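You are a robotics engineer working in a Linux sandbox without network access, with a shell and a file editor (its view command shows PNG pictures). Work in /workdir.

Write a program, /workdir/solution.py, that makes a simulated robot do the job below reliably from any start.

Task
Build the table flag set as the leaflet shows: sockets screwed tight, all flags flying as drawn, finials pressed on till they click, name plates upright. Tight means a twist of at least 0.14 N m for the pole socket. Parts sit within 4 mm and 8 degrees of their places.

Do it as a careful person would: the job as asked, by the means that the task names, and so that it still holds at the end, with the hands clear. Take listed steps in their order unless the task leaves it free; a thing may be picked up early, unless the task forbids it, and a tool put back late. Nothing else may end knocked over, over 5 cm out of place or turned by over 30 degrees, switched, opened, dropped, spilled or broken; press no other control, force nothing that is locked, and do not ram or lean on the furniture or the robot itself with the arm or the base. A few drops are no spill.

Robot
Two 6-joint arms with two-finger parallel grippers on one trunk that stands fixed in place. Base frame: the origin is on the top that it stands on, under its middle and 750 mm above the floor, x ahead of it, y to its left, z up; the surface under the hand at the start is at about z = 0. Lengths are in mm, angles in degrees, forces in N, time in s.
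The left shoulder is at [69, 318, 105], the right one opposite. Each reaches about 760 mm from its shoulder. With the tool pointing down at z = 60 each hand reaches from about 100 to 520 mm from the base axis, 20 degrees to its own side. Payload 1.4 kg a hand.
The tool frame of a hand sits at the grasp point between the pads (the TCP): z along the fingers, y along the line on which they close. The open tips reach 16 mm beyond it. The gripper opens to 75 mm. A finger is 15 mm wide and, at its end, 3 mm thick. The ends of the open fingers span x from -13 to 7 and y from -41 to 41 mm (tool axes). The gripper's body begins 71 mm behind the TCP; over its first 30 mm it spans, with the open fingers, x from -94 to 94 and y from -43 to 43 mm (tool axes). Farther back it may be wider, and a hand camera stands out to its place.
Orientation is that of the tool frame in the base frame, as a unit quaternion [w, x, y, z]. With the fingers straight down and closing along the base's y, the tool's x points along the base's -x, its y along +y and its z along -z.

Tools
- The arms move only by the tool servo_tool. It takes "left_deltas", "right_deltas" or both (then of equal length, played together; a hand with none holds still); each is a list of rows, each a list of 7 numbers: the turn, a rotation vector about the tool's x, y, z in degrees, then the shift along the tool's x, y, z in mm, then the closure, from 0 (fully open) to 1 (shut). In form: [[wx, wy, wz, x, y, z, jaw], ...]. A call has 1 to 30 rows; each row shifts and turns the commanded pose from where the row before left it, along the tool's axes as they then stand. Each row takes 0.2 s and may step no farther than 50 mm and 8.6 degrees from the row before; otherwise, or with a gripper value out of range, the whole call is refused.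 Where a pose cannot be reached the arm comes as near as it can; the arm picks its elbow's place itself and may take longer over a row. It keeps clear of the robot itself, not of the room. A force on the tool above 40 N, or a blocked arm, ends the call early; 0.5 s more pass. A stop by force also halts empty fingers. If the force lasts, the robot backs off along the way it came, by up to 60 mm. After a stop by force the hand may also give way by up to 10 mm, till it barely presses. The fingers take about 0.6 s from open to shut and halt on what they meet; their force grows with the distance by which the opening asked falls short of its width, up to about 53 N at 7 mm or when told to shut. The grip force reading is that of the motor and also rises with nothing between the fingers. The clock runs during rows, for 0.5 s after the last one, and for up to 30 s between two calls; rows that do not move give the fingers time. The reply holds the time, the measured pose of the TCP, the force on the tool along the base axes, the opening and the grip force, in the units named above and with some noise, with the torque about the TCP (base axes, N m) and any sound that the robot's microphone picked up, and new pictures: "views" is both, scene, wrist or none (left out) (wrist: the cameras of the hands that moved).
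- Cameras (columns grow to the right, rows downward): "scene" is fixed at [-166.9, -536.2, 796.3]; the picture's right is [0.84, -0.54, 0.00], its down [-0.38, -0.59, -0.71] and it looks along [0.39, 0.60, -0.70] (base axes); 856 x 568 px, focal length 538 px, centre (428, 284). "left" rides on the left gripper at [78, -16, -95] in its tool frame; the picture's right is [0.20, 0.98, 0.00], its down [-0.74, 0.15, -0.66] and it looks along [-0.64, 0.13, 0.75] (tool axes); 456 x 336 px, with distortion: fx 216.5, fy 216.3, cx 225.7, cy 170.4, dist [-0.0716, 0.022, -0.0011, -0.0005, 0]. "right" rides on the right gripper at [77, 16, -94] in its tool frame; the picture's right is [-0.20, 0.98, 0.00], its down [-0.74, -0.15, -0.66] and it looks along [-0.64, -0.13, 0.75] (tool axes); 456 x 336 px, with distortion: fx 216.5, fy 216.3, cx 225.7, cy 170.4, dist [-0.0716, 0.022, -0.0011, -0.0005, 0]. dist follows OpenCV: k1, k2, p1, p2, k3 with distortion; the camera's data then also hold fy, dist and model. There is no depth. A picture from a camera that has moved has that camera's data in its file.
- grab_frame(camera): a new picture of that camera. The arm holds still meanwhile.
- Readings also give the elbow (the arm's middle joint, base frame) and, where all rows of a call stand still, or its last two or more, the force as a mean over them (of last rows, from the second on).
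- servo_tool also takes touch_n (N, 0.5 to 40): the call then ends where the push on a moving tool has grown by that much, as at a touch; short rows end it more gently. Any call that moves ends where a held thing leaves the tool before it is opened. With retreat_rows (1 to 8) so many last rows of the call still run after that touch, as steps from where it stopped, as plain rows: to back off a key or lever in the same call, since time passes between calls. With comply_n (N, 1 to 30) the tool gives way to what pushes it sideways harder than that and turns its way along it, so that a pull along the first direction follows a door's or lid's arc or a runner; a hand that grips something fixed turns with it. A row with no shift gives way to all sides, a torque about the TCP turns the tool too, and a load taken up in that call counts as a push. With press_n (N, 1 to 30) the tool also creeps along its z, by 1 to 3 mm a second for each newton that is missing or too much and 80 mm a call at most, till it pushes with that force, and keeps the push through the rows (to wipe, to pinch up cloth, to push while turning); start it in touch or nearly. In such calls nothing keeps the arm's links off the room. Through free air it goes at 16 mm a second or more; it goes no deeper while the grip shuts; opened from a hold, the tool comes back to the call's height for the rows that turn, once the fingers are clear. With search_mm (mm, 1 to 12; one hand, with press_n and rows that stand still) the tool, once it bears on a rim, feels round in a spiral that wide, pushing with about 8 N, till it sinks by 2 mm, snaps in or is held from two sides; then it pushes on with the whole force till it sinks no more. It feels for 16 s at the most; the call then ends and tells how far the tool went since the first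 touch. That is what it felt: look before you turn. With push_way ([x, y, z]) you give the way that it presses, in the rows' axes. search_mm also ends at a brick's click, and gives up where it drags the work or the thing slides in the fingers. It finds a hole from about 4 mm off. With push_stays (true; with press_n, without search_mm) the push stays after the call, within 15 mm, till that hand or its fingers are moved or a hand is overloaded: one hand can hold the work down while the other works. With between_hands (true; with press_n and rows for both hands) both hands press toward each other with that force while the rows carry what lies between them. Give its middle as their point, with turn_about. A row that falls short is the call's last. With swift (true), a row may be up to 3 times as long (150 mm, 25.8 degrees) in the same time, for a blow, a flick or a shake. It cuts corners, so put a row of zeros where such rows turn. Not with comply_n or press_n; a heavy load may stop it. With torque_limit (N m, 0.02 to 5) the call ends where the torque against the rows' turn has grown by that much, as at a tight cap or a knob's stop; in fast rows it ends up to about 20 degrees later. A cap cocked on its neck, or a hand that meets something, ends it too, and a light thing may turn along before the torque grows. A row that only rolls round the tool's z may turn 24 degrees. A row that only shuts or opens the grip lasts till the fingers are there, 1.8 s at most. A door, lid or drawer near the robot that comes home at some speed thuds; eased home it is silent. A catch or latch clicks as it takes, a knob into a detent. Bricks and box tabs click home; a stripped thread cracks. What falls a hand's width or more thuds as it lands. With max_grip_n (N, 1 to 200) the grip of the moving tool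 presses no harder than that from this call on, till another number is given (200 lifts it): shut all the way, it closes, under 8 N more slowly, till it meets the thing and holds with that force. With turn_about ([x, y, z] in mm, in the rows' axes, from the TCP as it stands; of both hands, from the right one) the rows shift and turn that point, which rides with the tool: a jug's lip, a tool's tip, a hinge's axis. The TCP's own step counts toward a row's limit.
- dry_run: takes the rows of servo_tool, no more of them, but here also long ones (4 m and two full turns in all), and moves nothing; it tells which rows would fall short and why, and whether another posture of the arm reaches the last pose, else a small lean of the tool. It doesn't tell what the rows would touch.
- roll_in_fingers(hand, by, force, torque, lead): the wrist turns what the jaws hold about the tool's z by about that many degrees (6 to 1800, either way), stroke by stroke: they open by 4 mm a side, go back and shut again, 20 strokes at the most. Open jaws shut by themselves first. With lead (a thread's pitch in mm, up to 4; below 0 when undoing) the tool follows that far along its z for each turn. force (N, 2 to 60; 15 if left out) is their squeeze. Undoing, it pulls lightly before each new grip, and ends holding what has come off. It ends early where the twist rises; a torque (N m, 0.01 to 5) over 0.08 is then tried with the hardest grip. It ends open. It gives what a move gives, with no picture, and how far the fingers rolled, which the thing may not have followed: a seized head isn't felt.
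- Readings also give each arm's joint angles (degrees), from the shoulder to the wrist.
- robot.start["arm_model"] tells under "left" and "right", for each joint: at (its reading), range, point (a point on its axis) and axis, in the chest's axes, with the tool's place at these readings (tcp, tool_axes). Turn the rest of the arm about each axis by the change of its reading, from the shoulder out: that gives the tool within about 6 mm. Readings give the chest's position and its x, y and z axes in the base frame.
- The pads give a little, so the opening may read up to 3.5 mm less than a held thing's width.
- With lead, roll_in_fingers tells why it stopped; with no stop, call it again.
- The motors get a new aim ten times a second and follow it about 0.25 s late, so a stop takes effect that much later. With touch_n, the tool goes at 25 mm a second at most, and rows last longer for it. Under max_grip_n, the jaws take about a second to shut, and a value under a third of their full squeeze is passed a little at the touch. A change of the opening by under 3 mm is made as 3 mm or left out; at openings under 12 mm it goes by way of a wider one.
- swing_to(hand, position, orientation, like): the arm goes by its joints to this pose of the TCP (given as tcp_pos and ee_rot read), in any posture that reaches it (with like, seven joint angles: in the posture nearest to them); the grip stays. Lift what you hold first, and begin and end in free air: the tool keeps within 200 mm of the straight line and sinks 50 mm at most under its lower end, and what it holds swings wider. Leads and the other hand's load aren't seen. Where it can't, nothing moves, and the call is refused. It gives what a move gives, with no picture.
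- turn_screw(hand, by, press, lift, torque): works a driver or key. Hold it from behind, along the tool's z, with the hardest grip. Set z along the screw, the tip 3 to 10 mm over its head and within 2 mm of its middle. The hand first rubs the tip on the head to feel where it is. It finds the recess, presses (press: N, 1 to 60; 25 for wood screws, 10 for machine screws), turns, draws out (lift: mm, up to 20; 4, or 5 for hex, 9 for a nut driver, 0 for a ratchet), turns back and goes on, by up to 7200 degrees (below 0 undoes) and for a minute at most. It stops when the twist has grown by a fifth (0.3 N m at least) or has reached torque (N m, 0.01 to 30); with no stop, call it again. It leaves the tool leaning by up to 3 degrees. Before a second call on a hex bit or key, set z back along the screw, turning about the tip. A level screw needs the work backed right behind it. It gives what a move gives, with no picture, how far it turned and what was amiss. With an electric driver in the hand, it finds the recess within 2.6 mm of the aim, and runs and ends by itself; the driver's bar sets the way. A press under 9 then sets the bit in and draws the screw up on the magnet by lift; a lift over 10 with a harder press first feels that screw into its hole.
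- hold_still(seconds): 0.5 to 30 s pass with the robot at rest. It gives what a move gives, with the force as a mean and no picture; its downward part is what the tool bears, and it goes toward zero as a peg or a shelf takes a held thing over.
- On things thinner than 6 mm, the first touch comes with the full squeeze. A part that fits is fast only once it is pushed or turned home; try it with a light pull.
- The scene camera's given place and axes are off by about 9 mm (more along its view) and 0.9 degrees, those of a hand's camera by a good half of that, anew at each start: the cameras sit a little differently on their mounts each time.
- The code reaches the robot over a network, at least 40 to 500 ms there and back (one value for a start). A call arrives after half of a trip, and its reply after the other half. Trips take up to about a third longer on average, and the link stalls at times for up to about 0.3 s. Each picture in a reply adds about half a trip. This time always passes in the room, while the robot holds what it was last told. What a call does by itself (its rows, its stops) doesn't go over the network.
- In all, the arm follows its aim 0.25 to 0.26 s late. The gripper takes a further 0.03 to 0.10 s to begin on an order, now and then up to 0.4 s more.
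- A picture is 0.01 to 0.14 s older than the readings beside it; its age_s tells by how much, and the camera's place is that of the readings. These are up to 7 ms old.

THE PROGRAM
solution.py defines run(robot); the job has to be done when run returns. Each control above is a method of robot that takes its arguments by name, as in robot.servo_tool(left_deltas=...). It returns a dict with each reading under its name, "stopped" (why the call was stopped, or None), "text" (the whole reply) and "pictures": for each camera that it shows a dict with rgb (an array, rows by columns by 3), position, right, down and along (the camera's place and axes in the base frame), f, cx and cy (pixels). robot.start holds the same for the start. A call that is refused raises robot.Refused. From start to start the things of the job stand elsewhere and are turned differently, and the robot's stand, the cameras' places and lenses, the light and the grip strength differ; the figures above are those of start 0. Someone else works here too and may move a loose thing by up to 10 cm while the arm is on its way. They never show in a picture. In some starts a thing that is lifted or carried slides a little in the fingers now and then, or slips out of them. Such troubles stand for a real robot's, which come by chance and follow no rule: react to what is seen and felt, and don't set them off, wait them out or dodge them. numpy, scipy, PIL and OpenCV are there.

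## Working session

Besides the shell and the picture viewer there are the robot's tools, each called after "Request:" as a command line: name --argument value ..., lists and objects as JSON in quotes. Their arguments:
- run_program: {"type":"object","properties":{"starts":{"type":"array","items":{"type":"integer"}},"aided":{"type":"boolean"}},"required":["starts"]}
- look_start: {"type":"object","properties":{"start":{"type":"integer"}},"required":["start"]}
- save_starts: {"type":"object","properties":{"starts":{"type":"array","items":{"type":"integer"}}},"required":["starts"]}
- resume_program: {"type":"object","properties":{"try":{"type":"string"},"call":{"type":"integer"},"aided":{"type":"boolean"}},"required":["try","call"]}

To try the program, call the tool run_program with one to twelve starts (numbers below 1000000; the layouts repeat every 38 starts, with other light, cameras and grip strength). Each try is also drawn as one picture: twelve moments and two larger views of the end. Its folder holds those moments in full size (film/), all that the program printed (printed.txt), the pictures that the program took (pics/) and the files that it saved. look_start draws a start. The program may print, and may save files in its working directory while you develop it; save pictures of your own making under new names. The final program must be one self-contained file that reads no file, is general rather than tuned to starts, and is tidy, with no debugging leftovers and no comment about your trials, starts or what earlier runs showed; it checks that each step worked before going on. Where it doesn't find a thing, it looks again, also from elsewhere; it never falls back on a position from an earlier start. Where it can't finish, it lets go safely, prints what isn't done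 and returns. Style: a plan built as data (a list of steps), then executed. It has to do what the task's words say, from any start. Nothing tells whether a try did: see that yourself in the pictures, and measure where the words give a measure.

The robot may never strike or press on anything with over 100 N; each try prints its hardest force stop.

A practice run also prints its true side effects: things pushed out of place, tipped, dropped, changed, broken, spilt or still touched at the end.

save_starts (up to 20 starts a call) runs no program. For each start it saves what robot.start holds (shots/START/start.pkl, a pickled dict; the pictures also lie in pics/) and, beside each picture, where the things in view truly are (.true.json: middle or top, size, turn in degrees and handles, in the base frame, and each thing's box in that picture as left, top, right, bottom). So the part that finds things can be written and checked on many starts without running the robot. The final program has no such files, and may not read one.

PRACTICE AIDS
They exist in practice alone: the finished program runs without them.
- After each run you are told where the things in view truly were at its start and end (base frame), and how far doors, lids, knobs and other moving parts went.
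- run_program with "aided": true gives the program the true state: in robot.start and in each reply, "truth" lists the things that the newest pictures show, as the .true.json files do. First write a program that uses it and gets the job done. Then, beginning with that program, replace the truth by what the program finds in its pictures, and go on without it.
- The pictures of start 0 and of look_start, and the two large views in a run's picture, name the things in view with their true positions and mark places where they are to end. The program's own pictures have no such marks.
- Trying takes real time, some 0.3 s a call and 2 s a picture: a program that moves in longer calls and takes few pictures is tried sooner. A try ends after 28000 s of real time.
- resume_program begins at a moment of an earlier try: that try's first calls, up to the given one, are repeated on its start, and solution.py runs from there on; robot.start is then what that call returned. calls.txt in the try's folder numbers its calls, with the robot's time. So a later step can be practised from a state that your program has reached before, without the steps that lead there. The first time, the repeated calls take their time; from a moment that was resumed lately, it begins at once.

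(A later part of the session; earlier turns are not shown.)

```bash
cd /workdir && cat src/h_parts.py src/k_stock.py src/o_poles.py src/q_finials.py src/s_plan.py
```

```text
# ---------------------------------------------------------------- the set's parts
# A part's frame sits at the middle of its foot, z up. The base's x runs to the right as the leaflet shows it.

BASE_TOP, STUD_TOP, SLOT_TOP, BOARD_TOP, HOLDER_TOP = 22.0, 33.0, 30.0, 8.0, 34.0
STUDS = ((-135, 18), (-30, 18), (75, 18))
SLOTS = ((-95, -30), (110, -30))
HOLDERS = ((-60, 70), (0, 70), (60, 70))
RACKS = ((0, -90), (0, -55))
PLINTH = Solid([(x * (164.7 - short), y * (44.4 - narrow), z) for x in (1, -1) for y in (1, -1) for z, short, narrow in
                ((0, 0.6, 0.6), (0.6, 0, 0.6), (0.6, 0.6, 0), (19.2, 0, 1.8), (19.2, 1.8, 0), (21, 1.8, 1.8))], "mahogany")
BASE = Kind("base", [PLINTH] + [lathe([(21, 2.6), (33.5, 2.6)], "steel", at) for at in STUDS]
            + [box((x - 48.6, x + 48.6), (y - 6.7, y + 6.7), *layer) for x, y in SLOTS for layer in (((21, 29.6),), ((29.65, 29.7), "brass"))],
            ("mahogany", "brass"), rims=[box((x - 46.1, x + 46.1), (y - 3.5, y + 3.5), (29.75, 29.8), "rim") for x, y in SLOTS])
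SLAB = box((-99.4, 99.4), (-109.6, 109.6), (0, BOARD_TOP), "wood")
BOARD = Kind("board", [SLAB], ("wood",))
POLE_BOARD = Kind("pole board", [SLAB] + [lathe([(BOARD_TOP, 10), (HOLDER_TOP, 10)], None, at) for at in HOLDERS], ("wood",))
FLAG_BOARD = Kind("flag board", [SLAB] + [lathe([(BOARD_TOP, 4), (33, 4)], None, (x, 83)) for x in (-60, 0, 60)]
                  + [box((x - 50, x + 50), (y - 7, y + 7), (BOARD_TOP, 18)) for x, y in RACKS], ("wood",))
SOCKET = Kind("socket", [lathe([(0, 13.5), (14, 13.5)], "brass"), lathe([(14, 8.65), (38, 8.65)], "brass")],
              ("brass",), ((0, 0), (0, 101), (0, 180)), [rim(38.05, 8.6), rim(38.15, 4.2), rim(-0.05, 13.4), rim(-0.15, 3), rim(14.05, 13.4)])
FINIAL = Kind("finial", [lathe([(0, 7.15), (9, 7.2), (12, 7.75), (15, 7.6), (18, 6.2), (27.5, 0.3)], "brass")],
              ("brass",), ((0, 0), (0, 86), (0, 106)), [rim(-0.05, 7.1), rim(-0.15, 4.3)])
POLE = Kind("pole", [lathe([(0, 3.85), (157, 3.85), (158, 3.1)], "steel"), lathe([(78.6, 6.4), (82.8, 6.4)], "steel")], (), ((0, 0), (0, 90)))
POLE_END = lathe([(-13, 3.85), (-1, 3.85), (0, 3.1)], "steel")
BARE_TOP = Kind("pole top", [POLE_END, lathe([(-50, 3.85), (-13, 3.85)], "steel"), lathe([(-158, 3.85), (-50, 3.85)])], rims=[rim(0.05, 3.2)])
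CLAD_TOP = Kind("pole top", [POLE_END, lathe([(-38, 7.3), (-15, 7.3)], "sleeve"), lathe([(-75, 7.3), (-38, 7.3)])], rims=[rim(0.05, 3.2)])


def flag(name, bands, emblem=None):
    """A flag from its bands as (bottom, top, colour) and its emblem as (x, z, half width, half height, colour)."""
    solids = [lathe([(0, 7.3), (60, 7.3)], "pale")] + [box((7, 90.8), (-0.6, 0.6), band[:2], band[2]) for band in bands]
    if emblem:
        x, z, wide, high, colour = emblem
        solids.append(Solid([(x + wide * np.cos(a), y, z + high * np.sin(a)) for a in np.radians(range(0, 360, 30)) for y in (-0.7, 0.7)], colour))
    return Kind(name, solids, tuple(dict.fromkeys(solid.colour for solid in solids[1:] + solids[:1])), ((0, 0), (90, 0), (-90, 0)), [rim(-0.05, 7.2)])


FLAGS = (flag("Chinese flag", [(2, 58, "red")], (21, 44.5, 5, 5, "brass")),
         flag("office flag", [(10.5, 58, "blue"), (6.5, 10.5, "brass"), (2, 6.5, "blue")], (48.5, 36, 17, 14, "pale")),
         flag("German flag", [(20.7, 39.3, "red"), (2, 20.7, "brass"), (39.3, 58, "black")]))
PLATES = (Kind("China plate", [box((-44.7, 44.7), (-1.9, 1.9), (0, 34.2), "brass")], ("brass",), ((0, 0), (90, 0))),
          Kind("Germany plate", [box((-44.7, 44.7), (-1.9, 1.9), (0, 34.2), "steel")], (), ((0, 0), (90, 0))))
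PARTS = (SOCKET, POLE, FINIAL, *FLAGS, *PLATES)

HEAP = Solid([(15 + long * np.cos(a), wide * np.sin(a), z) for z, long, wide in ((45, 135, 100), (95, 120, 90), (150, 60, 50))
              for a in np.radians(range(0, 360, 30))])
TRAY = Kind("laundry tray", [box((-145.5, 145.5), (-109.5, 109.5), (0, 61), "grey"), HEAP])
LEADS = Kind("tray of leads", [box((-107, 107), (-258, 258), (0, 10.5), "black")], ("black",))
LEAFLET = Kind("leaflet", [box((-230, 230), (0, 325), (-25, 3))])


# ---------------------------------------------------------------- taking stock

TABLE = np.array([(0, -750), (580, 750)])


def look_again(cell, point, views, distance=230):
    """One more view of a point, from a side that the given views don't have, if a camera can get there."""
    try:
        cell.views.append(cell.look_at(point, distance, apart_from=views))
        return cell.views[-1:]
    except Trouble as trouble:
        print(trouble)
        return []


def find_for_sure(cell, kind, count, low, high):
    """So many things of a kind. Where they don't show clearly, the hands look closer, and then all over the area."""
    spots = [np.array([x, y, 10]) for x in np.linspace(low[0], high[0], 4)[1:-1] for y in np.arange(low[1] + 80, high[1], 160)]
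    checked, extra = [], []
    for _ in range(len(spots) + 2 * count + 2):
        found = search(kind, cell.views, low, high, cell.others(), count)
        doubtful = [thing.middle() for thing in found if thing.score < SURE]
        if len(found) == count and not doubtful:
            return found
        fresh = [spot for spot in doubtful if sum(length(spot - old) < 40 for old in checked) < 2] or spots
        if not fresh:
            break
        checked.append(fresh.pop(0))
        extra += look_again(cell, checked[-1], extra[-1:] + best_views(cell.views, checked[-1], 20, 2))
    if len(found) < count or found[-1].score < 0.25:
        raise Trouble(f"not every {kind.name} is to be seen")
    return found


def furnish_boards(cell, boards):
    """Tells the two boards apart by what stands on them, and adds them with their poles and plates."""
    def dressed(board, half_turn, kind, loads, places):
        stand = Thing(kind, board.pose @ turn(Z, half_turn), board.score)
        starts = [stand.pose @ shift(x, y, BOARD_TOP) for x, y in places]
        return [stand] + [fit_thing(load, start, best_views(cell.views, carry(start, [load.middle])[0], 40, 7), [stand], (2,) * 6, (5, 3, 2))
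                          for load, start in zip(loads, starts)]

    for kind, loads, places in ((FLAG_BOARD, PLATES, RACKS), (POLE_BOARD, (POLE,) * 3, HOLDERS)):
        board, things = max(((board, dressed(board, half_turn, kind, loads, places)) for board in boards for half_turn in (0, 180)),
                            key=lambda choice: sum(thing.score for thing in choice[1]))
        boards.remove(board)
        cell.things += things


def survey(cell):
    """Calibrates the arms, and finds what stands round the work."""
    points = cell.calibrate()
    cell.things += [*find_leaflet(points), *find_tray(cell.views), *find_leads(cell.views)]


def take_stock(cell):
    cell.things = [MAST, *FEET, UNSEEN, *cell.all(LEAFLET, TRAY, LEADS)]
    cell.things += find_for_sure(cell, BASE, 1, *TABLE)
    flags = []
    for _ in FLAGS:
        rest = [kind for kind in FLAGS if kind not in [flag.kind for flag in flags]]
        flags += sorted((flag for kind in rest for flag in search(kind, cell.views, *TABLE, cell.others() + flags)), key=lambda flag: flag.score)[-1:]
    cell.things += flags
    furnish_boards(cell, find_for_sure(cell, BOARD, 2, *TABLE))
    cell.change_frame(levelling(cell.all(BASE, POLE_BOARD, FLAG_BOARD)), cell.others(MAST, *FEET))
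    cell.things.remove(UNSEEN)
    cell.bare = bare_table(cell.views)
    middle = cell.all(POLE_BOARD)[0].pose[:2, 3]
    for kind in (SOCKET, FINIAL):
        cell.things += find_for_sure(cell, kind, 3, middle - 250, middle + 250)
    for kind in FLAGS:
        if not any(flag.score > 0.7 * SURE for flag in cell.all(kind)):
            cell.things = cell.others(*cell.all(kind))
            middle = cell.all(FLAG_BOARD)[0].pose[:2, 3]
            cell.things += find_for_sure(cell, kind, 1, middle - 300, middle + 300)
    cell.views = []


# ---------------------------------------------------------------- poles

POLE_GRIPS = Grips(POLE, 7.7, 24, 30, lambda x, height, tilt, depth: ((height - 60) / 45) ** 2 + ((abs(tilt) - 55) / 40) ** 2 + ((depth - 5) / 7) ** 2 + (tilt > 0),
                   [0], (48, 56, 64, 100, 120, 140), ROUND, np.arange(-130, 131, 10), (2, 6, 10))
POLE_PINCH_GRIPS = Grips(POLE, 7.7, 22, 30, lambda x, height, tilt, depth: 1.5 + ((height - 64) / 45) ** 2 + ((abs(tilt) - 90) / 25) ** 2 + (tilt > 0),
                         [0], (54, 64, 98), ROUND, both_ways(range(60, 121, 10)), (11, 13), press=2)
POLE_SEATED, SOCKET_DEPTH = 36.0, 24.0
COLLAR_TOP, POLE_TOP = POLE_SEATED + 83, POLE_SEATED + 158


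def pole_errand(cell, pole, k):
    def move(arm, grips, grasps, costs):
        return cheapest_move(cell, arm, pole, grips, grasps, costs, all_round(seat(cell, STUDS[k], POLE_SEATED)), 0, 40)

    return Errand(pole, (POLE_GRIPS, POLE_PINCH_GRIPS), 40, move)


def lay_down_pole(cell, thing):
    """Lays the nearest pole that stands in the way to a thing on the table, where it can be taken again; tells whether there was one."""
    near = {pole: length((pole.middle() - thing.middle())[:2]) for pole in cell.loose(POLE) if lean(pole.pose) < 45}
    for pole in sorted((pole for pole in near if near[pole] < 110), key=near.get):
        views = locate(cell, pole)
        moves = resting_moves(cell, pole, holds(cell, pole_errand(cell, pole, 1), pole), POLE.rests[1], (0, -5, 5, -10, 10))
        move = cheapest(move for move in itertools.islice(moves, 8) for lying in [Thing(POLE, move.resting)]
                        if next_move(cell, pole_errand(cell, lying, 1), lying, 0))
        if move:
            print("    lay down", move.cost, move.resting[:3, 3], move.grasp[:3, 3], lean(move.grasp), lean(move.goal))
            pick(cell, pole, move, views, 40)
            set_down(cell, move, LIFT)
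            return True
    return False


def changes(view, other, pixels):
    """How surely the view differs from another from the same place at these pixels."""
    here, there = (np.float32(sample(cv2.blur(each.rgb, (2, 2), anchor=(0, 0)), pixels - 0.5)) for each in (view, other))
    return ramp(length(here - there) / (length(here) + 60), 0.035, 0.13)


def along_poles(view, poles, heights, out, up=0):
    """The pixels at some heights of each of the poles, and so far to the side of its axis."""
    points = poles[:, None, :3, 3] + (heights + up)[:, None] * poles[:, None, :3, Z]
    return view.pixels(points + out * unit(np.cross(poles[:, None, :3, Z], points - view.camera[:3, 3])))


def pole_marks(view, empty, poles, heights):
    """How much it looks as if each of the poles passed these heights in a view, and not in the empty one; about 1 at best."""
    def edge(rgb, side):
        inner, outer, above, below = (np.float32(sample(rgb, along_poles(view, poles, heights, side * out, up)))
                                      for out, up in ((3.3, 0), (4.5, 0), (3.3, 0.6), (3.3, -0.6)))
        slope = np.maximum(length(inner - outer) - length(above - below), 0)
        return slope / (slope + 0.06 * (length(inner) + 60))

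    inside, outside = (np.mean([changes(view, empty, along_poles(view, poles, heights, out)) for out in outs], 0)
                       for outs in ((-3, -1.5, 0, 1.5, 3), (-6, -4.8, 4.8, 6)))
    edges = sum(edge(view.rgb, side) - 0.7 * edge(empty.rgb, side) for side in (1, -1)) / 2
    return (0.7 * (inside - outside) + 0.6 * edges) * sample(view.open, along_poles(view, poles, heights, 0)) / 255


def foot_slide(view, empty, pole, lowest):
    """How far up a pole has slid: its foot is where the view ceases to look like the steel above and looks as the empty one does."""
    slides = np.arange(lowest, 25, 0.5)
    heights = slides - 3.3 * np.tan(np.arcsin(abs(unit(view.camera[:3, 3] - pole[:3, 3]) @ pole[:3, Z])))
    pixels = np.concatenate([along_poles(view, pole[None], heights, out) for out in (-2, -1, 0, 1, 2)])
    here, there = (np.float32(sample(each.rgb, pixels)) for each in (view, empty))
    steel = np.median(here[:, slides > 12], 1)[:, None]
    votes = np.clip((length(here - there) - 0.7 * length(here - steel)) / (0.12 * (length(here) + 60)), -1, 1) * sample(view.open, pixels) / 255
    return slides[(np.cumsum(votes.mean(0)[::-1])[::-1] - (slides / 4) ** 2 / 2).argmax()]


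class PoleInsertion(Insertion):
    """A pole may swing in the fingers, which its own camera doesn't show. So the other hand watches it along the closing line,
    and tells it from the background by a first picture in which it stands aside."""

    def __init__(self, cell, move, k):
        super().__init__(cell, move, cell.base, SOCKET_DEPTH, (1.3, 1.3), 10)
        self.socket, self.watcher, self.empty = cell.mounted[SOCKET, k], cell.other(self.arm), None

    def sight_base(self, views):
        super().sight_base([view.behind(self.watcher) if view.side == self.arm.side else view for view in views])

    def posture_aside(self):
        arm, tool = self.arm, self.tool(HOVER + 14)
        postures = arm.solve(shift(*np.outer(unit(np.cross(tool[:3, Y], UP)), (-20, 20, -13, 13))) @ tool)
        return postures[np.minimum(arm.leeway(postures), self.cell.space(arm).clearance(np.nan_to_num(postures))).clip(None, (9, 9, 4, 4)).argmax()]

    def arrive(self):
        self.cell.go(self.arm, self.posture_aside())
        self.sight_base([check_grip(self.arm)])

    def watch_costs(self, watcher, postures):
        """What it costs to look askew to the closing line, to miss stretches of the pole, or to have another in line; the holding hand needs its room."""
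        tools, marks = watcher.frames(postures)[:, 6], carry(self.socket.pose, np.outer((8, 25, 42, 52, 62, 74, 130), UP))
        eye, points = watcher.build.camera[:3, 3], carry(inverse(tools), marks)
        hidden = (np.abs(to_pixels(carry(inverse(watcher.build.camera), points)) - CENTRE) > (225, 165)).any(-1)
        for solid, T in gripper_pieces(np.eye(4), OPENING - 8):
            hidden |= solid.entry(carry(inverse(T), [eye])[0], points - eye) < 1
        ways = unit((carry(tools, [eye])[:, 0] - marks[0]) * (1, 1, 0))
        square = (ways @ self.arm.tool[:3, Y]) ** 2
        costs = np.where((square > 0.35) & ~hidden[:, 1:4].any(1), 5 * (1 - square) + hidden.sum(1), np.inf)
        for pole in self.cell.all(POLE):
            costs += 2 * (pole is not self.part) * ramp(np.abs(ways @ unit((pole.pose[:3, 3] - marks[0]) * (1, 1, 0))), 0.94, 0.99)
        for height in (HOVER, -SOCKET_DEPTH):
            rated = cheap_first(np.arange(len(costs)), costs, 300)[0]
            space = self.cell.space(watcher, watcher.hand(OPENING), beside=self.arm.postures(self.tool(height)))
            costs[np.setdiff1d(np.arange(len(costs)), rated[space.clearance(postures[rated]) > 10] if len(rated) else [])] = np.inf
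        return costs

    def side_view(self):
        """A new picture from the watching hand and the empty one, both placed by where they show the socket."""
        view, socket = self.watcher.look(), self.socket.pose
        across = np.column_stack(grid(*[np.arange(-18, 18.1, 1.5)] * 2)) @ view.camera[:3, :2].T
        starts = shift(*across.T) @ socket
        fits = [fit_outline(SOCKET.drawn, start, [view], (3, 3, 3, 0.05, 0.05, 0.05), self.part.pieces(), (4, 3, 2))
                for start in (socket, starts[(agreement(SOCKET, starts, [view], 2) - length(across) / 200).argmax()])]
        fit = max(fits, key=lambda fit: fit.support + agreement(SOCKET, fit.pose[None], [view])[0])
        print(f"    socket from the side {fit.support:.2f}", fit.pose[:3, 3] - socket[:3, 3], "way", unit(view.camera[:3, 3] - socket[:3, 3]) @ self.arm.tool[:3, :3])
        if fit.support < 0.45:
            raise Unseen("the socket doesn't show from the side")
        view = view.moved(socket @ inverse(fit.pose), 0.2)
        return view, view.showing(self.empty)

    def seen_pole(self, view, empty):
        """The pose, swung and shifted between the pads, at which a side view shows the held pole."""
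        arm, known = self.arm, self.part.pose
        pads = carry(arm.grasp, [(-2, 0, 7)])[0, Z]
        out, swing = grid(np.arange(-24, 24.1, 0.4), np.arange(-22, 22.1))
        at_pads = out + pads * np.radians(swing)
        out, swing, at_pads = (each[np.abs(at_pads) < 12] for each in (out, swing, at_pads))
        ways = np.block([[unit(np.cross(arm.tool[:3, Y], known[:3, Z])), 0, 0, 0], [0, 0, 0, arm.tool[:3, Y]]])
        heights = np.arange(max(7, 7 - self.place()[Z]), 150, 2.0)
        heights = heights[np.abs(heights - pads) > 9]
        weights = np.interp(heights, (40, 90), (1, 0.4))
        scores = pole_marks(view, empty, nudge(known, np.column_stack([out, swing]) @ ways), heights) @ weights - (at_pads / 6) ** 2 - (swing / 10) ** 2
        belief = np.exp(2 * (scores - scores.max())) * (np.abs(out - out[scores.argmax()]) < 2)
        found = np.average([out, swing], 1, belief)
        print(f"    pole from the side {scores.max():.1f} / {scores[np.abs(out - found[0]) > 4].max():.1f}", found)
        if scores.max() < 4:
            raise Unseen("the pole doesn't show from the side")
        return nudge(known, found @ ways)

    def measure(self):
        """Sets the pole to where both hands see it over its socket, and tells how far that moves its foot."""
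        arm, before = self.arm, self.part.pose
        self.sight_base([check_grip(arm)])
        view, empty = self.side_view()
        pole = self.seen_pole(view, empty)
        self.part.pose = twist(untwist(pole @ shift(z=foot_slide(view, empty, pole, np.clip(-self.place(pole)[Z], -12, -2)))))
        arm.taken = arm.grasp = twist(untwist(inverse(self.part.pose) @ arm.tool))
        print("    pole measured", offset(self.part.pose, before), self.place())
        return length(offset(self.part.pose, before) * (1, 1, 0.4, 0.6, 0.6, 0))

    def take_sight(self, helped):
        cell, arm = self.cell, self.arm
        for first in (not helped, False):
            try:
                cell.busy = arm
                if not first:
                    arm.glide(arm.frames(self.posture_aside())[6], 6)
                self.empty = cell.look_at(self.socket.at(0, 0, 50), 175, skip=[self.part, self.socket], elevation=22, rate=self.watch_costs)
                for height in (HOVER + 10, HOVER + 1, HOVER + 1, HOVER + 1):
                    self.line_up(height, 2)
                    if self.measure() < 1.2 and height < HOVER + 10:
                        break
                return unit((arm.tool[:3, Y] @ cell.base.pose[:3, :3]) * (1, 1, 0)) + UP
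            except Unseen as trouble:
                print(trouble)
            finally:
                cell.busy = None
        self.empty = None
        fit_grasp(arm, [arm.look()])
        return super().take_sight(True)

    def in_mouth(self):
        """Whether the pole passes through the mouth of the socket, and not beside its neck."""
        pole, pictures = self.part.pose, None
        with contextlib.suppress(Unseen):
            if self.empty:
                views = self.side_view()
                pole, pictures = self.seen_pole(*views), views
        mouth = carry(inverse(pole), [self.socket.at(0, 0, SOCKET.size[Z])])[0]
        gap = foot_slide(*pictures, pole @ shift(z=mouth[Z] + 2), 0) if pictures else 0
        print("    pole astray", mouth, "gap", gap)
        return length(mouth[:2]) < 6.5 and gap < 4

    def peck(self):
        return super().peck() and self.in_mouth()


def place_pole(cell, k):
    if (POLE, k) in cell.mounted:
        return check_seat(cell, POLE, k)
    move = fetch(cell, POLE, pole_errand, k)
    arm, pole, insertion = move.arm, move.arm.held, PoleInsertion(cell, move, k)
    insertion.run()
    lower(arm, seat(cell, STUDS[k], POLE_SEATED), SOCKET_DEPTH, 9)
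    insertion.sight_base([check_grip(arm)])
    if not insertion.in_mouth():
        raise Trouble("the pole stands beside its socket")
    let_go(arm)
    pole.pose, cell.mounted[POLE, k] = seat(cell, STUDS[k], POLE_SEATED), pole
    withdraw(arm)
    check_seat(cell, POLE, k, arm.look())


# ---------------------------------------------------------------- finials

FINIAL_GRIPS = Grips(FINIAL, 15.2, 27, 25, lambda x, height, tilt, depth: ((height - 10) / 4) ** 2 + (tilt / 60) ** 2 + ((depth - 7) / 7) ** 2,
                     [0], (7, 9.5, 12), ROUND, np.arange(-135, 136, 7.5), (3, 6, 9.5, 11, 12.5))
FINIAL_END_GRIPS = Grips(FINIAL, 27.5, 40, 10, lambda x, height, tilt, depth: 2 + ((depth - 6) / 7) ** 2,
                         [0], [0], (0, 180), np.arange(-180, 180, 7.5), (6, 9.5, 12), shift(z=13.75) @ turn(X, 90))
FINIAL_RESTS = ((FINIAL.rests[0], (0, 8, -8, 15, -15)), (FINIAL.rests[1], LYING_LEANS))
FINIAL_SEATED = POLE_TOP - 9
PRESSES = (9, 15, 20, 24, 27, 30, 33)


def lowest_tip(grasps, width):
    """How low the fingers reach beside the part that they hold, in its frame."""
    tips = moved_balls(grasps, gripper_balls(1, width)[:2 * len(FINGER_BALLS)])
    return np.where(length(tips[..., :2]) < width / 2 + 4, tips[..., 2] - tips[..., 3], 99).min(-1)


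def leaning_top(cell, k):
    """Where a pole's top is to be expected: the weight of the cloth tips it a little in its socket."""
    return seat(cell, STUDS[k], POLE_TOP) @ shift(x=3.5)


def finial_errand(cell, finial, k):
    goals = all_round(leaning_top(cell, k) @ shift(z=FINIAL_SEATED - POLE_TOP))

    def move(arm, grips, grasps, costs):
        fit = (lean(grasps) > 97) & (lowest_tip(grasps, grips.width) > (-4.8 if arm.held is finial else -2))
        return cheapest_move(cell, arm, finial, grips, grasps[fit], costs[fit], goals, 0, LIFT, force=27)

    return Errand(finial, (FINIAL_GRIPS,), LOW_LIFT, move, FINIAL_RESTS)


def press_finial(cell, k):
    """Puts a finial on a pole and presses ever harder till it is heard to click."""
    if (FINIAL, k) in cell.mounted:
        return
    move = fetch(cell, FINIAL, finial_errand, k)
    arm, finial = move.arm, move.arm.held
    arm.heard = ""
    Insertion(cell, move, Thing(CLAD_TOP, leaning_top(cell, k)), POLE_TOP - FINIAL_SEATED, (1.2, 1.2), 8).run()
    arm.set_opening(0, max_grip_n=200)
    entered = arm.tool[:3, 3]
    for force in PRESSES:
        if "snap" in arm.heard or length(arm.tool[:3, 3] - entered) > 16:
            break
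        push(arm, force)
        print("    press", force, arm.tool[:3, 3] - entered, arm.force, arm.width, arm.heard)
    push(arm, 0)
    if "snap" not in arm.heard:
        arm.glide(shift(z=20) @ arm.tool, 4)
        raise Trouble("the finial doesn't click")
    arm.settle(arm.solve(pose(arm.tool[:3, :3], entered - 2.5 * UP)))
    let_go(arm)
    finial.pose, cell.mounted[FINIAL, k] = leaning_top(cell, k) @ shift(z=FINIAL_SEATED - POLE_TOP), finial
    withdraw(arm)


# ---------------------------------------------------------------- the plan

@dataclass(eq=False)
class Step:
    """One piece of the job, and the kind of part and the place that it is about.

    Stages come in the leaflet's order; within a stage, the order is free."""
    stage: int
    text: str
    action: callable
    kind: Kind = None
    place: int = None
    done: bool = False
    troubles: int = 0


def make_plan():
    places = list(enumerate(("China", "office", "Germany")))
    return [Step(0, "look round", survey),
            Step(1, "find the parts", take_stock),
            Step(2, "pull apart any flags that are stuck together", untangle_flags),
            *(Step(3, f"screw the {name} socket tight", fit_socket, SOCKET, k) for k, name in places),
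            *(Step(4, f"stand the {name} pole in its socket", place_pole, POLE, k) for k, name in places),
            *(Step(5, f"fly the {name} flag", fit_flag, FLAGS[k], k) for k, name in places[::-1]),
            *(Step(6, f"press on the {name} finial", press_finial, FINIAL, k) for k, name in places),
            *(Step(7, f"stand the {kind.name} in its slot", stand_plate, kind, k) for k, kind in enumerate(PLATES)),
            Step(8, "check that all flags still fly as drawn", check_flags)]


MOST_TROUBLES = 6


def attempt(robot, text, action, *arguments):
    """Does something, and tells whether it worked."""
    try:
        action(*arguments)
        return True
    except (Trouble, robot.Refused, ArithmeticError, LookupError, ValueError) as trouble:
        print(f"{text}: {trouble}")
        return False


def back_off(cell, arm):
    """Takes a hand out of its work, the way it came, and sees what it still holds."""
    tight = cell.space(arm).clearance(arm.joints)[0] < 8
    if arm.held is not None and gripping(arm):
        if tight:
            arm.glide(shift(z=np.clip(arm.arrived[2, 3] - arm.tool[2, 3], 12, 100)) @ arm.tool, 4)
    elif tight:
        if arm.held is None and arm.opening == 0 and arm.width > 3:
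            let_go(arm)
        withdraw(arm, 30)
    if arm.held is not None:
        check_grip(arm)


def recover(cell, afresh):
    """Gets ready for another try after trouble; to begin afresh, the hands put down what they hold."""
    cell.busy, cell.zones = None, []
    for arm in cell.arms:
        attempt(cell.robot, "back off", back_off, cell, arm)
    for thing in list(cell.lost):
        seats = [place for place, part in cell.mounted.items() if part is thing]
        attempt(cell.robot, f"find the {thing.kind.name}", *((check_seat, cell, *seats[0]) if seats else (find_again, cell, thing)))
    cell.lost.clear()
    for arm in cell.arms:
        if arm.held is not None and afresh(arm.held):
            attempt(cell.robot, "put the part down", put_away, cell, arm)


def open_steps(cell, steps):
    """The steps still to do, the next one first. A part that has left its seat opens its step again."""
    held = [arm.held.kind for arm in cell.arms if arm.held]
    return sorted((step for step in steps if not step.done or step.kind and (step.kind, step.place) not in cell.mounted),
                  key=lambda step: (step.stage, step.kind not in held, step.troubles))


def carry_out(cell, steps):
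    while (step := next(iter(open_steps(cell, steps)), None)) and step.troubles < MOST_TROUBLES:
        cell.troubles = step.troubles
        step.done = attempt(cell.robot, step.text, step.action, cell, *[step.place] * bool(step.kind))
        if not step.done:
            step.troubles += 1
            recover(cell, lambda part: step.troubles % 2 == 0 and part.kind in (SOCKET, FINIAL, *FLAGS))


def clear_hands(cell):
    recover(cell, lambda part: True)
    for arm in cell.arms:
        attempt(cell.robot, "park", cell.park, arm)


def run(robot):
    cell, steps = Cell(robot), make_plan()
    carry_out(cell, steps)
    clear_hands(cell)
    left = [step.text for step in open_steps(cell, steps)]
    print("not done: " + "; ".join(left) if left else "the flag set is built")
```

```bash
cd /workdir && cat src/p_flags.py && cat x3.py x6.py | head -150
```

```text
# ---------------------------------------------------------------- flags

SLEEVE_GRIPS = Grips(FLAGS[0], 14.6, 28, 20, lambda x, height, tilt, depth: ((height - 30) / 20) ** 2 + ((abs(tilt) - 65) / 50) ** 2 + ((depth - 6) / 7) ** 2,
                     [0], (22, 36, 48), ROUND, both_ways(range(30, 151, 10)), (4, 9), rolls=True)
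PINCH_GRIPS = Grips(FLAGS[0], 14.6, 22, 20, lambda x, height, tilt, depth: 8 / np.maximum(overhang(tilt, depth), 0.1) + ((height - 30) / 20) ** 2 + ((abs(tilt) - 90) / 16) ** 2,
                    [0], (18, 30, 42), both_ways([*range(52, 73, 4), *range(108, 129, 4)]), both_ways(range(70, 111, 10)), np.arange(11.5, 16, 0.7), press=2.5, rolls=True)
CLOTH_GRIPS = Grips(FLAGS[0], 1.2, 18, 20, lambda x, height, tilt, depth: 1 + ((x - 30) / 35) ** 2 + ((abs(tilt) - 55) / 60) ** 2,
                    (25, 50, 78), (14, 30, 46), (0, 180), np.arange(-170, 171, 10), (8,))
FLAG_END_GRIPS = Grips(FLAGS[0], 60, 72, 15, lambda x, height, tilt, depth: 2 + ((depth - 8) / 7) ** 2,
                       [0], [0], (0, 180), np.arange(-180, 180, 7.5), (6, 9.5, 12), shift(z=30) @ turn(X, 90))
FLAG_GRIPS = (SLEEVE_GRIPS, PINCH_GRIPS, CLOTH_GRIPS, FLAG_END_GRIPS)
FLAG_RESTS = tuple((lying, (0, -10, 10)) for lying in FLAGS[0].rests[1:])
CLOTH_TOP = COLLAR_TOP + 58
PULL, TUGS, ROCKING = 70.0, (8, 16, 23, 29), 16.0  # the room, the forces and the degrees to and fro for drawing one flag from another


def free_swing(cell, flag, k):
    """The angles from the base's x, to either side, at which a flag can hang on its pole and still be swung home."""
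    angles = np.arange(0, 360, 10)
    balls = moved_balls(seat(cell, STUDS[k], COLLAR_TOP) @ turn(Z, angles), flag.kind.balls)
    free = gap_to_things(balls, cell.others(flag, cell.mounted[POLE, k])) > 2
    return np.r_[0, angles[1:][np.cumprod(free[1:]) > 0], -angles[1:][np.cumprod(free[:0:-1]) > 0]]


def flag_errand(cell, flag, k):
    yaws = np.unique(wrap(free_swing(cell, flag, k)))
    goals = seat(cell, STUDS[k], COLLAR_TOP) @ turn(Z, yaws)
    cloths = [obstacle("cloth", other.kind.solids[1:], other.pose) for other in cell.all(*FLAGS) if other in cell.mounted.values()]
    gaps = gap_to_things(moved_balls(goals, flag.kind.balls[flag.kind.balls[:, X] > 10]), cloths)
    goal_costs = (yaws != 0) * (1 + np.abs(yaws) / 70 + 8 * ramp(gaps, 16, 3))

    def move(arm, grips, grasps, costs):
        return None if grips is FLAG_END_GRIPS else cheapest_move(cell, arm, flag, grips, grasps, costs, goals, goal_costs, POLE_TOP - COLLAR_TOP + 17)

    return Errand(flag, FLAG_GRIPS, 40, move, FLAG_RESTS)


def covered(cell, flag):
    """Whether another loose flag lies on this one."""
    others = [other for other in cell.loose(*FLAGS) if other is not flag]
    rising = moved_balls(shift(z=np.array([10, 20, 30])) @ flag.pose, flag.kind.balls)
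    return not cell.holder(flag) and gap_to_things(rising, others).min() < -0.5


def wedging(poses, other):
    """How deep the cloth of a flag at these poses is in the sleeve of another, or the other's cloth in its sleeve."""
    cloth, relative = np.column_stack(grid(np.linspace(7, 91, 22), [0], np.linspace(2, 58, 15))), inverse(other.pose) @ poses
    return -np.min([FLAGS[0].solids[0].distance(carry(T, cloth)).min(-1) for T in (relative, inverse(relative))], 0)


def stuck_to(flag, flags, depth=2.5):
    return [other for other in flags if other is not flag and wedging(flag.pose, other) > depth]


def junction(flag, other):
    """Where two flags are stuck together, as a frame whose y is square to the cloth that sticks in a sleeve."""
    spots = np.column_stack(grid(np.linspace(7, 91, 43), [0], np.linspace(2, 58, 29)))
    gaps = [FLAGS[0].solids[0].distance(carry(inverse(two.pose) @ one.pose, spots)) for one, two in ((flag, other), (other, flag))]
    cloth, gaps = min(zip((flag, other), gaps), key=lambda pair: np.sort(pair[1])[:20].sum())
    return cloth.pose @ shift(*spots[gaps < max(gaps.min(), 0) + 1].mean(0))


def way_out(flag, other, handy=np.zeros(3)):
    """The direction, in a flag's frame and along the cloth that is stuck, in which it soon comes free of another; best near a handy one."""
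    ways = (junction(flag, other) @ turn(Y, np.arange(0, 360, 10)))[:, :3, X]
    stuck = wedging(pose(position=ways[:, None] * np.arange(100, -1, -4)[:, None]) @ flag.pose, other) > -3
    return ways[(stuck.argmax(1) + ways @ (3 * unit(flag.middle() - other.middle()) + 12 * handy)).argmax()] @ flag.pose[:3, :3]


def grip_against(way):
    """The move of an errand that wants a thing in a hand which can draw it that way, in the thing's frame, along its fingers."""
    return lambda arm, grips, grasps, costs: any_grip(arm, grips, grasps, costs + 5 * (1 + grasps[:, :3, Z] @ way))


def tug(giver, taker, way):
    """Has two hands draw their flags apart ever harder, one of them rocking its flag; tells whether they came apart."""
    hands, joint = (giver, taker), junction(taker.held, giver.held)
    starts = [hand.tool for hand in hands]

    def bear(hand, force, tool):
        posture = hand.postures(tool)
        aim = hand.build.read_joints(posture, 0) + hand.push_offset(posture, force, way)
        hand.servo(np.linspace(hand.aim, aim, int(np.abs(aim - hand.aim).max() / 2.5) + 3)[1:])
        return offset(starts[0] @ inverse(giver.tool) @ taker.tool @ inverse(starts[1]) @ joint, joint)[:3] @ way

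    parted = False
    for hand in hands:
        hand.set_opening(0, max_grip_n=200)
    try:
        for force, angle in itertools.product(TUGS, ROCKING * np.array([0, 1, -1, 1, -1, 1, -1, 0])):
            rocked = joint @ turn(Y, angle) @ inverse(joint) @ starts[1]
            if angle == 0:
                bear(giver, -force, starts[0])
            apart = bear(taker, force, rocked if taker.leeway(taker.solve(rocked)) > 0 else starts[1])
            print(f"    tug {force} {angle} apart {apart:.1f}", untwist(inverse(joint) @ starts[0] @ inverse(giver.tool) @ taker.tool @ inverse(starts[1]) @ joint), giver.force, taker.force, giver.width, taker.width)
            parted = apart > 38
            if parted:
                break
    finally:
        for hand, start, side in zip(hands, starts, (0, 1)):
            bear(hand, 0, shift(*PULL * way * side * parted) @ start)
    return parted


def pull_apart(cell, knot):
    """Lifts flags that are stuck together, passes them on till a hand has a firm grip on the midmost, and pulls the others off it."""
    poses, links = {flag: flag.pose for flag in knot}, {flag: len(stuck_to(flag, knot)) for flag in knot}
    first = easiest(cell, [Errand(flag, FLAG_GRIPS[:3], 40, grip_against(way_out(flag, stuck_to(flag, knot)[0]))) for flag in knot])
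    arm = fetch(cell, first.thing.kind, lambda *_: first, None).arm
    while len(poses) > 1:
        arm.riders = {flag: inverse(poses[arm.held]) @ at for flag, at in poses.items() if flag is not arm.held}
        arm.set_opening(0)
        midmost, taker = links[arm.held] >= len(poses) - 1, cell.other(arm)
        flag = (min if midmost else max)(arm.riders, key=links.get)
        way = way_out(flag, arm.held, arm.tool[:3, Z])
        pulls = midmost and arm.grips is not PINCH_GRIPS
        print("    tangle", arm.name, arm.held.kind.name, flag.kind.name, pulls, way, flag.pose[:3, :3] @ way @ arm.tool[:3, :3])
        meet(cell, arm, Errand(flag, (CLOTH_GRIPS, SLEEVE_GRIPS), 0, grip_against(way)), PULL * way * pulls)
        if not pulls:
            arm.riders, taker.riders = {}, {other: inverse(poses[flag]) @ at for other, at in poses.items() if other is not flag}
            hand_over(cell, arm)
            arm = taker
            continue
        riders, arm.riders = arm.riders, {other: at for other, at in arm.riders.items() if other is not flag}
        try:
            if not tug(arm, taker, flag.pose[:3, :3] @ way):
                raise Trouble("the flags don't come apart")
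        except Trouble:
            let_go(taker)
            arm.riders = riders
            withdraw(taker, 50)
            cell.park(taker)
            raise
        del poses[flag]
        cell.busy = None
        check_grip(taker)
        put_away(cell, taker)
    put_away(cell, arm)


def untangle_flags(cell):
    flags = cell.all(*FLAGS)
    for count in range(4):
        for arm in cell.arms:
            if arm.held is not None:
                put_away(cell, arm)
        for flag in flags:
            if count or cell.troubles or stuck_to(flag, flags, -3):
                locate(cell, flag)
        knot = [flag for flag in flags if stuck_to(flag, flags)]
        if not knot:
            return
        pull_apart(cell, knot)
    raise Trouble("the flags don't come apart")


def hang_flag(cell, k):
    flag = cell.all(FLAGS[k])[0]
    if covered(cell, flag) and not cell.troubles:
        raise Trouble(f"the {flag.kind.name} lies under another")
    move = fetch(cell, FLAGS[k], flag_errand, k)
    arm = move.arm
    print("    flag yaw", heading(inverse(cell.base.pose) @ move.goal), arm.grips.width, arm.grips.opening)
    Insertion(cell, move, Thing(BARE_TOP, seat(cell, STUDS[k], POLE_TOP)), POLE_TOP - COLLAR_TOP, (1.3, 1.3), 10).run()
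    lower(arm, seat(cell, STUDS[k], COLLAR_TOP), POLE_TOP - COLLAR_TOP, 20, max_grip_n=4)
    let_go(arm)
    flag.pose, cell.mounted[flag.kind, k] = seat(cell, STUDS[k], COLLAR_TOP) @ turn(Z, heading(inverse(cell.base.pose) @ flag.pose)), flag
    withdraw(arm)


def sight_flag(cell, k):
    """Finds how a flag hangs on its pole, and gives its angle from the base's x."""
    flag, pole = cell.mounted[FLAGS[k], k], cell.mounted[POLE, k]
    hung = seat(cell, STUDS[k], COLLAR_TOP) @ turn(Z, heading(inverse(cell.base.pose) @ flag.pose))
    views, others = [], cell.others(flag, pole)
    for count in (2, 1, 1):
        views = look_round(cell, carry(hung, [(35, 0, 40)])[0], 190, count, views, skip=[flag, pole], elevation=50)
        best = max((fit_thing(flag.kind, start, views, others, (1.5, 1.5, 1, 1.2, 1.2, 8), pivot=(0, 0, 0))
                    for start in [hung] + likely_turns(flag.kind, hung, views, np.arange(0, 360, 4))), key=lambda seen: seen.score + seen.support)
        print(f"    flag seen {best.score:.2f} {best.support:.2f}", untwist(inverse(seat(cell, STUDS[k], COLLAR_TOP)) @ best.pose))
        if best.support > 0.6:
            break
    if not best.support > 0.4:
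        check_seat(cell, flag.kind, k)
        raise Trouble(f"the {flag.kind.name} is not to be seen on its pole")
    flag.pose = best.pose
    return heading(inverse(cell.base.pose) @ flag.pose)


def best_push(cell, k, start, end):
    """An arm and a path of its tool that push the cloth from one angle round to another, or else half of the way."""
    flag, axis, way = cell.mounted[FLAGS[k], k], seat(cell, STUDS[k], CLOTH_TOP), np.sign(end - start)
    axis[:2, 3] = flag.at(0, 0, 52)[:2] if abs(start) < 30 else cell.mounted[POLE, k].at(0, 0, 135)[:2]

    def path(postures, radius, angles):
        return touching_poses(axis @ turn(Z, angles) @ shift(radius) @ turn(Z, 90 - 90 * way), postures, 13)

    choices = []
    for share, radius, arm in itertools.product((1, 0.5), (72, 55, 38), cell.free_arms()):
        if choices and share < 1:
            break
        ends = start - 12 * way, start + share * (end - start)
        space = cell.space(arm, arm.hand(0), [flag])
        space.things.append(obstacle("sleeve", flag.kind.solids[:1], flag.pose))
        cost, posture = best_poke(space, path(POKES, radius, np.linspace(*ends, int(abs(ends[1] - ends[0]) / 25) + 2)), 40)
        if np.isfinite(cost):
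            angles = ends[0] + (ends[1] - ends[0]) * np.r_[0, eased(int(abs(ends[1] - ends[0]) / 3) + 3)]
            choices.append((cost + (72 - radius) / 12, arm, path(posture[None], radius, angles)[0]))
    if not choices:
        raise Trouble(f"no finger gets to the {flag.kind.name}")
    return min(choices, key=lambda choice: choice[0])[1:]


def fly_flag(cell, k, within=3, goal=0):
    """Swings a flag round its pole with a fingertip till it flies along the base, or at an angle to it; tells how many pushes that took."""
    flag, way, overshoot = cell.mounted[FLAGS[k], k], 0, 0
    for count in range(8):
        angle, cell.zones = sight_flag(cell, k), []
        if abs(angle - goal) < max(within, 0.7 * count):
            return count
        overshoot = np.clip(overshoot + 0.8 * way * (angle - goal), -5, 5) if abs(angle - goal) < 8 else 0
        swing = free_swing(cell, flag, k)
        if abs(angle) > 90 and not swing.min() - 20 < angle < swing.max() + 20:
            angle -= np.sign(angle) * 360
        way = np.sign(goal - angle)
        arm, tools = best_push(cell, k, angle, goal - way * min(overshoot, abs(goal - angle) - 0.5))
        print("    push", arm.name, angle, 180 - lean(tools[0]), len(tools))
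        cell.go(arm, arm.postures(shift(z=POKE_RISE) @ tools[0]), 0)
        poke(arm, tools)
        flag.pose = seat(cell, STUDS[k], COLLAR_TOP) @ turn(Z, goal)
        cell.zones = [obstacle("swing of the cloth", [lathe([(0, 93), (60, 93)])], flag.pose)]
    raise Trouble(f"the {flag.kind.name} doesn't stay where it is pushed")


def fit_flag(cell, k):
    if (FLAGS[k], k) not in cell.mounted:
        hang_flag(cell, k)
    fly_flag(cell, k)


def check_flags(cell):
    """Looks at every flag again, and sets right those that have been brushed aside."""
    for _ in range(3):
        if not sum(fly_flag(cell, k, 4) for k in (2, 1, 0)):
            return
    raise Trouble("the flags don't all stay along the base")
_attempt=attempt
STATE=[]; LAST_STAGE=99
class Abort(BaseException): pass
CAP_CLOCK,CAP_TROUBLES=4800,14
def attempt(robot,text,action,*a):
    cell=CELL[0]; steps=STATE[0]; step=next((s for s in steps if s.text==text),None)
    if step:
        if cell.robot.n: checkpoint(cell,0,text,[(s.text,s.troubles,s.done) for s in steps])
        if cell.robot.last['clock']-STATE[1]>CAP_CLOCK or sum(s.troubles for s in steps)-STATE[2]>=CAP_TROUBLES: raise Abort
        print('##',text,step.troubles)
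    def f(*a):
        try: action(*a)
        except Trouble: print('TROUBLE at call',cell.robot.n,[l for l in cell.robot.last['text'].split('\n') if l.startswith(('heard','stop'))]); raise
        except Exception: print('TROUBLE CRASH'); traceback.print_exc(file=sys.stdout); raise Trouble('crash')
        finally: sys.stdout.flush()
    return _attempt(robot,text,f,*a)
def run(robot):
    real=sys.stdout; sys.stdout=open('out.txt','w')
    cell,i,state=begin(robot); steps=make_plan()
    for t,n,d in state or ():
        for s in steps:
            if s.text==t: s.troubles,s.done=n,d
    STATE.extend([steps,robot.start['clock'],sum(s.troubles for s in steps)])
    steps[:]=[s for s in steps if s.stage<=LAST_STAGE]
    try: carry_out(cell,steps); print('##','end'); clear_hands(cell)
    except Abort: print('## aborted')
    left=open_steps(cell,steps); print('the flag set is built' if not left else 'not done')
    finish(cell); sys.stdout.close(); sys.stdout=real
    print(len(left),'left;',sum(s.troubles for s in steps),'troubles')
# experiments by start number
N=int(os.getcwd().split('start')[-1]) if 'start' in os.getcwd() else 0
_make_plan=make_plan
CAP_CLOCK=1300
if N in (56,60,74): LAST_STAGE=2
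elif N==72: LAST_STAGE=3; CAP_CLOCK=1500
else:
    def make_plan(): return [s for s in _make_plan() if s.stage in (0,1,7)]
    def fly_flag(*a): pass
    _pick=pick; DROPPED=set(); RNG=np.random.default_rng(N)
    def pick(cell,thing,move,views,rise):
        _pick(cell,thing,move,views,rise); arm=move.arm
        if thing.kind.name in DROPPED: return
        DROPPED.add(thing.kind.name)
        ms=list(itertools.islice(resting_moves(cell,thing,[(arm,arm.grips,arm.grasp[None],np.zeros(1))],thing.kind.rests[0],[0]),8))
        m=ms[RNG.integers(len(ms))]
        if N in (63,79):
            print('EXP table stop'); set_down(cell,m,LIFT); return
        print('EXP let fall at',m.goal[:3,3])
        cell.go(arm,arm.solve(shift(z=35)@m.goal@arm.grasp))
        arm.glide(shift(z=RNG.uniform(25,70))@m.goal@turn(X,RNG.choice((-15,15)))@arm.grasp,8)
        arm.opening=14; arm.drive([arm.aim]*3); arm.opening=0; arm.drive([arm.aim]*4)
        check_grip(arm)
```

```bash
cd /workdir && cat ed.py && grep -n "def squared_up" -A12 src/*.py | head -30 && cat src/m_fitting.py
```

```text
def sub(f,a,b):
    p='/workdir/src/'+f+'.py'; s=open(p).read(); assert s.count(a)==1,(f,s.count(a),a); open(p,'w').write(s.replace(a,b))
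def between(f,a,b,new):
    """replace from the start of a up to (not including) b"""
    p='/workdir/src/'+f+'.py'; s=open(p).read(); assert s.count(a)==1,(f,s.count(a),a); i=s.index(a); j=s.index(b,i+1) if b else len(s); open(p,'w').write(s[:i]+new+s[j:])
src/j_moves.py:146:def squared_up(T):
src/j_moves.py-147-    """The pose of a round part, turned about its own z till its y is level and its x points down."""
src/j_moves.py-148-    return T @ turn(Z, np.degrees(np.arctan2(-T[2, Y], -T[2, X])))


# ---------------------------------------------------------------- bringing a part into its seat

HOVER = 3.0


def seat(cell, place, height):
    return cell.base.pose @ shift(*place, height)


def sight_base(cell, views, point):
    """Sets the base, with all that is on it, to where the views show it near a point."""
    seen = sight_stand(cell, cell.base, views, point)
    if seen.support < 0.45:
        cell.lost.add(cell.base)
        raise Trouble("the base has moved")
    if seen.support > 0:
        move_along(cell, cell.base, seen.pose)


def by_base(cell, view, point):
    """The view, moved so that it shows the base where that is taken to be."""
    seen = sight_stand(cell, cell.base, [view], point)
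    return view.moved(cell.base.pose @ inverse(seen.pose), 0.4) if seen.support > 0.45 else view


def check_seat(cell, kind, k, view=None):
    """Makes sure from two sides that a part is in its seat. One that is found elsewhere counts as loose again."""
    part = cell.mounted[kind, k]
    in_base = inverse(cell.base.pose) @ part.pose

    def misplaced(seen):
        rises = carry(seen, kind.corners)[:, Z] - carry(cell.base.pose @ in_base, kind.corners)[:, Z]
        print("    in seat?", kind.name, rises.max(), (inverse(cell.base.pose @ in_base) @ seen)[:3, 3])
        return np.abs(rises).max() > 4.5 or length((inverse(cell.base.pose @ in_base) @ seen)[:2, 3]) > 5

    if view:
        sight_base(cell, [view], part.pose[:3, 3])
        point = part.pose[:3, 3] + 35 * UP
        views = [view, by_base(cell, cell.look_at(point, 180, skip=[part], square_to=point - view.camera[:3, 3], elevation=40), part.pose[:3, 3])]
        seen = fit_thing(kind, part.pose, views, cell.others(part), (1.5, 1.5, 2, 3, 3, 3), (5, 3, 2))
        print(f"    seat support {seen.support:.2f}")
        if seen.support > 0.65 and not misplaced(seen.pose):
            return
    views, found = locate(cell, part), part.pose
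    if length(found[:3, 3] - (cell.base.pose @ in_base)[:3, 3]) < 30:
        sight_base(cell, views, found[:3, 3])
    part.pose = found if misplaced(found) else cell.base.pose @ in_base
    if misplaced(found):
        del cell.mounted[kind, k]
        raise Trouble(f"the {kind.name} is not in its seat")


def sight_top(top, views, part):
    """Sets the top of a pole to where the views show it under a held part; tells whether they fix its place."""
    start = best_shift(top.kind.drawn, top.pose, [view.without([part]) for view in views], 12)
    fit = fit_outline(top.kind.drawn, start, views, (2, 2, 2, 1, 1, 0.1), part.pieces(), (3, 2, 2))
    print(f"    top seen {fit.support:.2f} n {fit.count}", fit.pose[:3, 3] - top.pose[:3, 3], fit.spread[:3], "from foot", fit.pose[:3, 3] - part.pose[:3, 3])
    if fit.support > 0.5:
        top.pose, top.support = pose(top.pose[:3, :3], fit.pose[:3, 3]), fit.support
    return fit.support > 0.5 and fit.spread[:2].max() < 0.7


def likeliest_spot(misses, capture, sight_line):
    """Where a hole most likely is, from its supposed place, after the part has met its rim at these spots.

    The flatter the camera's line of sight, the less it tells about the distance."""
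    steps = np.arange(-8, 8.1, 0.25)
    spots, along = np.dstack(np.meshgrid(steps, steps)), unit(sight_line[:2])
    stretch = np.clip(1.3 * length(sight_line[:2]) / abs(sight_line[Z]), 1, 2.5)
    belief = (1 + (length(spots - (spots @ along)[..., None] * along * (1 - 1 / stretch)) / 2) ** 2) ** -2.5
    for miss in misses:
        belief *= 1 - 0.92 * np.exp(-length((spots - miss) / capture) ** 4)
    return spots.reshape(-1, 2)[cv2.GaussianBlur(belief, (0, 0), sigmaX=2 * capture[0], sigmaY=2 * capture[1]).argmax()]


class Insertion:
    """Feels the held part into a hole or onto a pin of the target, whose rim lies that high above the move's goal.

    capture is how far off the part may be along the target's x and y, and probe how far below the rim it is sent."""

    def __init__(self, cell, move, target, rim, capture, probe):
        self.cell, self.arm, self.part, self.target, self.capture, self.probe = cell, move.arm, move.arm.held, target, np.array(capture), probe
        self.at_rim, self.aside = inverse(target.pose) @ move.goal @ shift(z=rim), np.zeros(2)

    def tool(self, height):
        return self.target.pose @ shift(*self.aside, height) @ self.at_rim @ self.arm.grasp

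    def place(self, T=None):
        """Where the part, or another pose, is from the part's place on the rim."""
        return (inverse(self.target.pose) @ (self.part.pose if T is None else T))[:3, 3] - self.at_rim[:3, 3]

    def line_up(self, height, tries):
        return self.arm.line_up(self.tool(height), -UP, 0.45 * self.capture.min(), tries, inverse(self.arm.grasp)[:3, 3])

    def sight_base(self, views):
        sight_base(self.cell, views, (self.target.pose @ self.at_rim)[:3, 3])

    def arrive(self):
        self.cell.go(self.arm, self.arm.postures(self.tool(HOVER + 14)))
        if self.target is self.cell.base:
            self.sight_base([check_grip(self.arm)])

    def take_sight(self, helped):
        """Looks where the target lies under the part, and gives the line of sight.

        If help is asked for, or the hand's own camera looks too flatly, the other hand looks on from the side."""
        cell, arm, target, on_base = self.cell, self.arm, self.target, self.target is self.cell.base
        self.line_up(HOVER + 4 * (not on_base), 1)
        views = [check_grip(arm)]
        sight_line = self.place(views[0].camera)
        for _ in range(2):
            views += side_views(cell, arm, views) if helped or not on_base or unit(sight_line)[Z] < 0.5 else []
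            if len(views) > 1:
                fit_grasp(arm, views)
                arm.taken = arm.grasp
            if on_base:
                self.sight_base(views)
            if on_base or sight_top(target, views, self.part):
                break
        if not on_base and not target.support > 0.5:
            cell.lost.add(min(cell.all(POLE), key=lambda pole: pole.distance(target.pose[None, :3, 3])))
            raise Trouble("the top of the pole is not to be seen")
        return UP if len(views) > 1 else sight_line

    def peck(self):
        """Lowers the part, shaking it a little if it stands on the rim, and tells whether it went in."""
        arm, probe, above = self.arm, self.probe, self.place()
        arm.glide(shift(z=-above[Z] - probe) @ arm.tool, 3)
        first = self.place()
        if self.place()[Z] > -0.55 * probe:
            arm.servo(arm.aim + SHAKE)
        if -0.15 * probe > self.place()[Z] > -0.55 * probe:
            push(arm, 4)
        print("    peck", self.aside, "above", above, "reached", first, self.place(), arm.force)
        return self.place()[Z] < -0.55 * probe and length(self.place()[:2] / (self.capture + 6)) < 1

    def run(self):
        arm = self.arm
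        self.part.failed += (self.tool(0),)
        self.arrive()
        for series in range(4):
            self.aside, misses = np.zeros(2), []
            arm.renew_aim(120)
            sight_line = self.take_sight(series > 0)
            for _ in range(2 + series if self.target is self.cell.base else 1 + series // 2):
                self.aside = likeliest_spot(misses, self.capture, sight_line)
                if self.line_up(HOVER, 4) > 3:
                    arm.stale = np.inf
                else:
                    misses.append(self.place()[:2])
                    if self.peck():
                        return
                arm.glide(shift(z=HOVER + 9 - self.place()[Z]) @ arm.tool, 5)
                if arm.stale == np.inf:
                    break
        raise Trouble(f"the {self.part.kind.name} doesn't find its seat")


def push(arm, force, at=None, **options):
    """Bears straight down with a force, where the tool is or at another pose, shaking the joints so that all of it comes through."""
    posture = arm.joints if at is None else arm.postures(at)
    aim = (arm.read if at is None else arm.build.read_joints(posture, 0)) + arm.push_offset(posture, force)
    aims = np.concatenate([np.linspace(arm.aim, aim, int(np.abs(aim - arm.aim).max() / 2) + 4)[1:], aim + 0.6 * SHAKE])
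    if force and arm.first_short(aims) is not None or arm.drive(aims, **options):
        arm.shunned.append(posture)
        raise Trouble(f"the {arm.name} arm can't bear down in that posture")


def lower(arm, rest, rim, drop, **options):
    """Slides the held part from a rim that high straight down to the height of a pose, or so near it that it may drop the rest."""
    top, height = arm.tool, rest[2, 3]
    for _ in range(8):
        left = arm.held.pose[2, 3] - height
        goal = shift(z=arm.tool[2, 3] - top[2, 3] - min(left + 2, 22)) @ top
        arm.glide(goal, 4, **options)
        if arm.tool[2, 3] - goal[2, 3] > 5 and arm.held.pose[2, 3] - height < rim - 14:
            arm.servo(arm.aim + SHAKE)
        print("    lower", arm.held.pose[2, 3] - height, offset(arm.tool, top), arm.force, arm.reply[arm.name + "_grasp_force"], arm.width)
        if length(offset(arm.tool, top)[:2]) > 3.9:
            raise Trouble(f"the {arm.held.kind.name} goes down beside its seat")
        if left < 20 or arm.tool[2, 3] - goal[2, 3] > 8:
            break
    if arm.held.pose[2, 3] - height > drop:
        raise Trouble(f"the {arm.held.kind.name} sticks on its way down")
```

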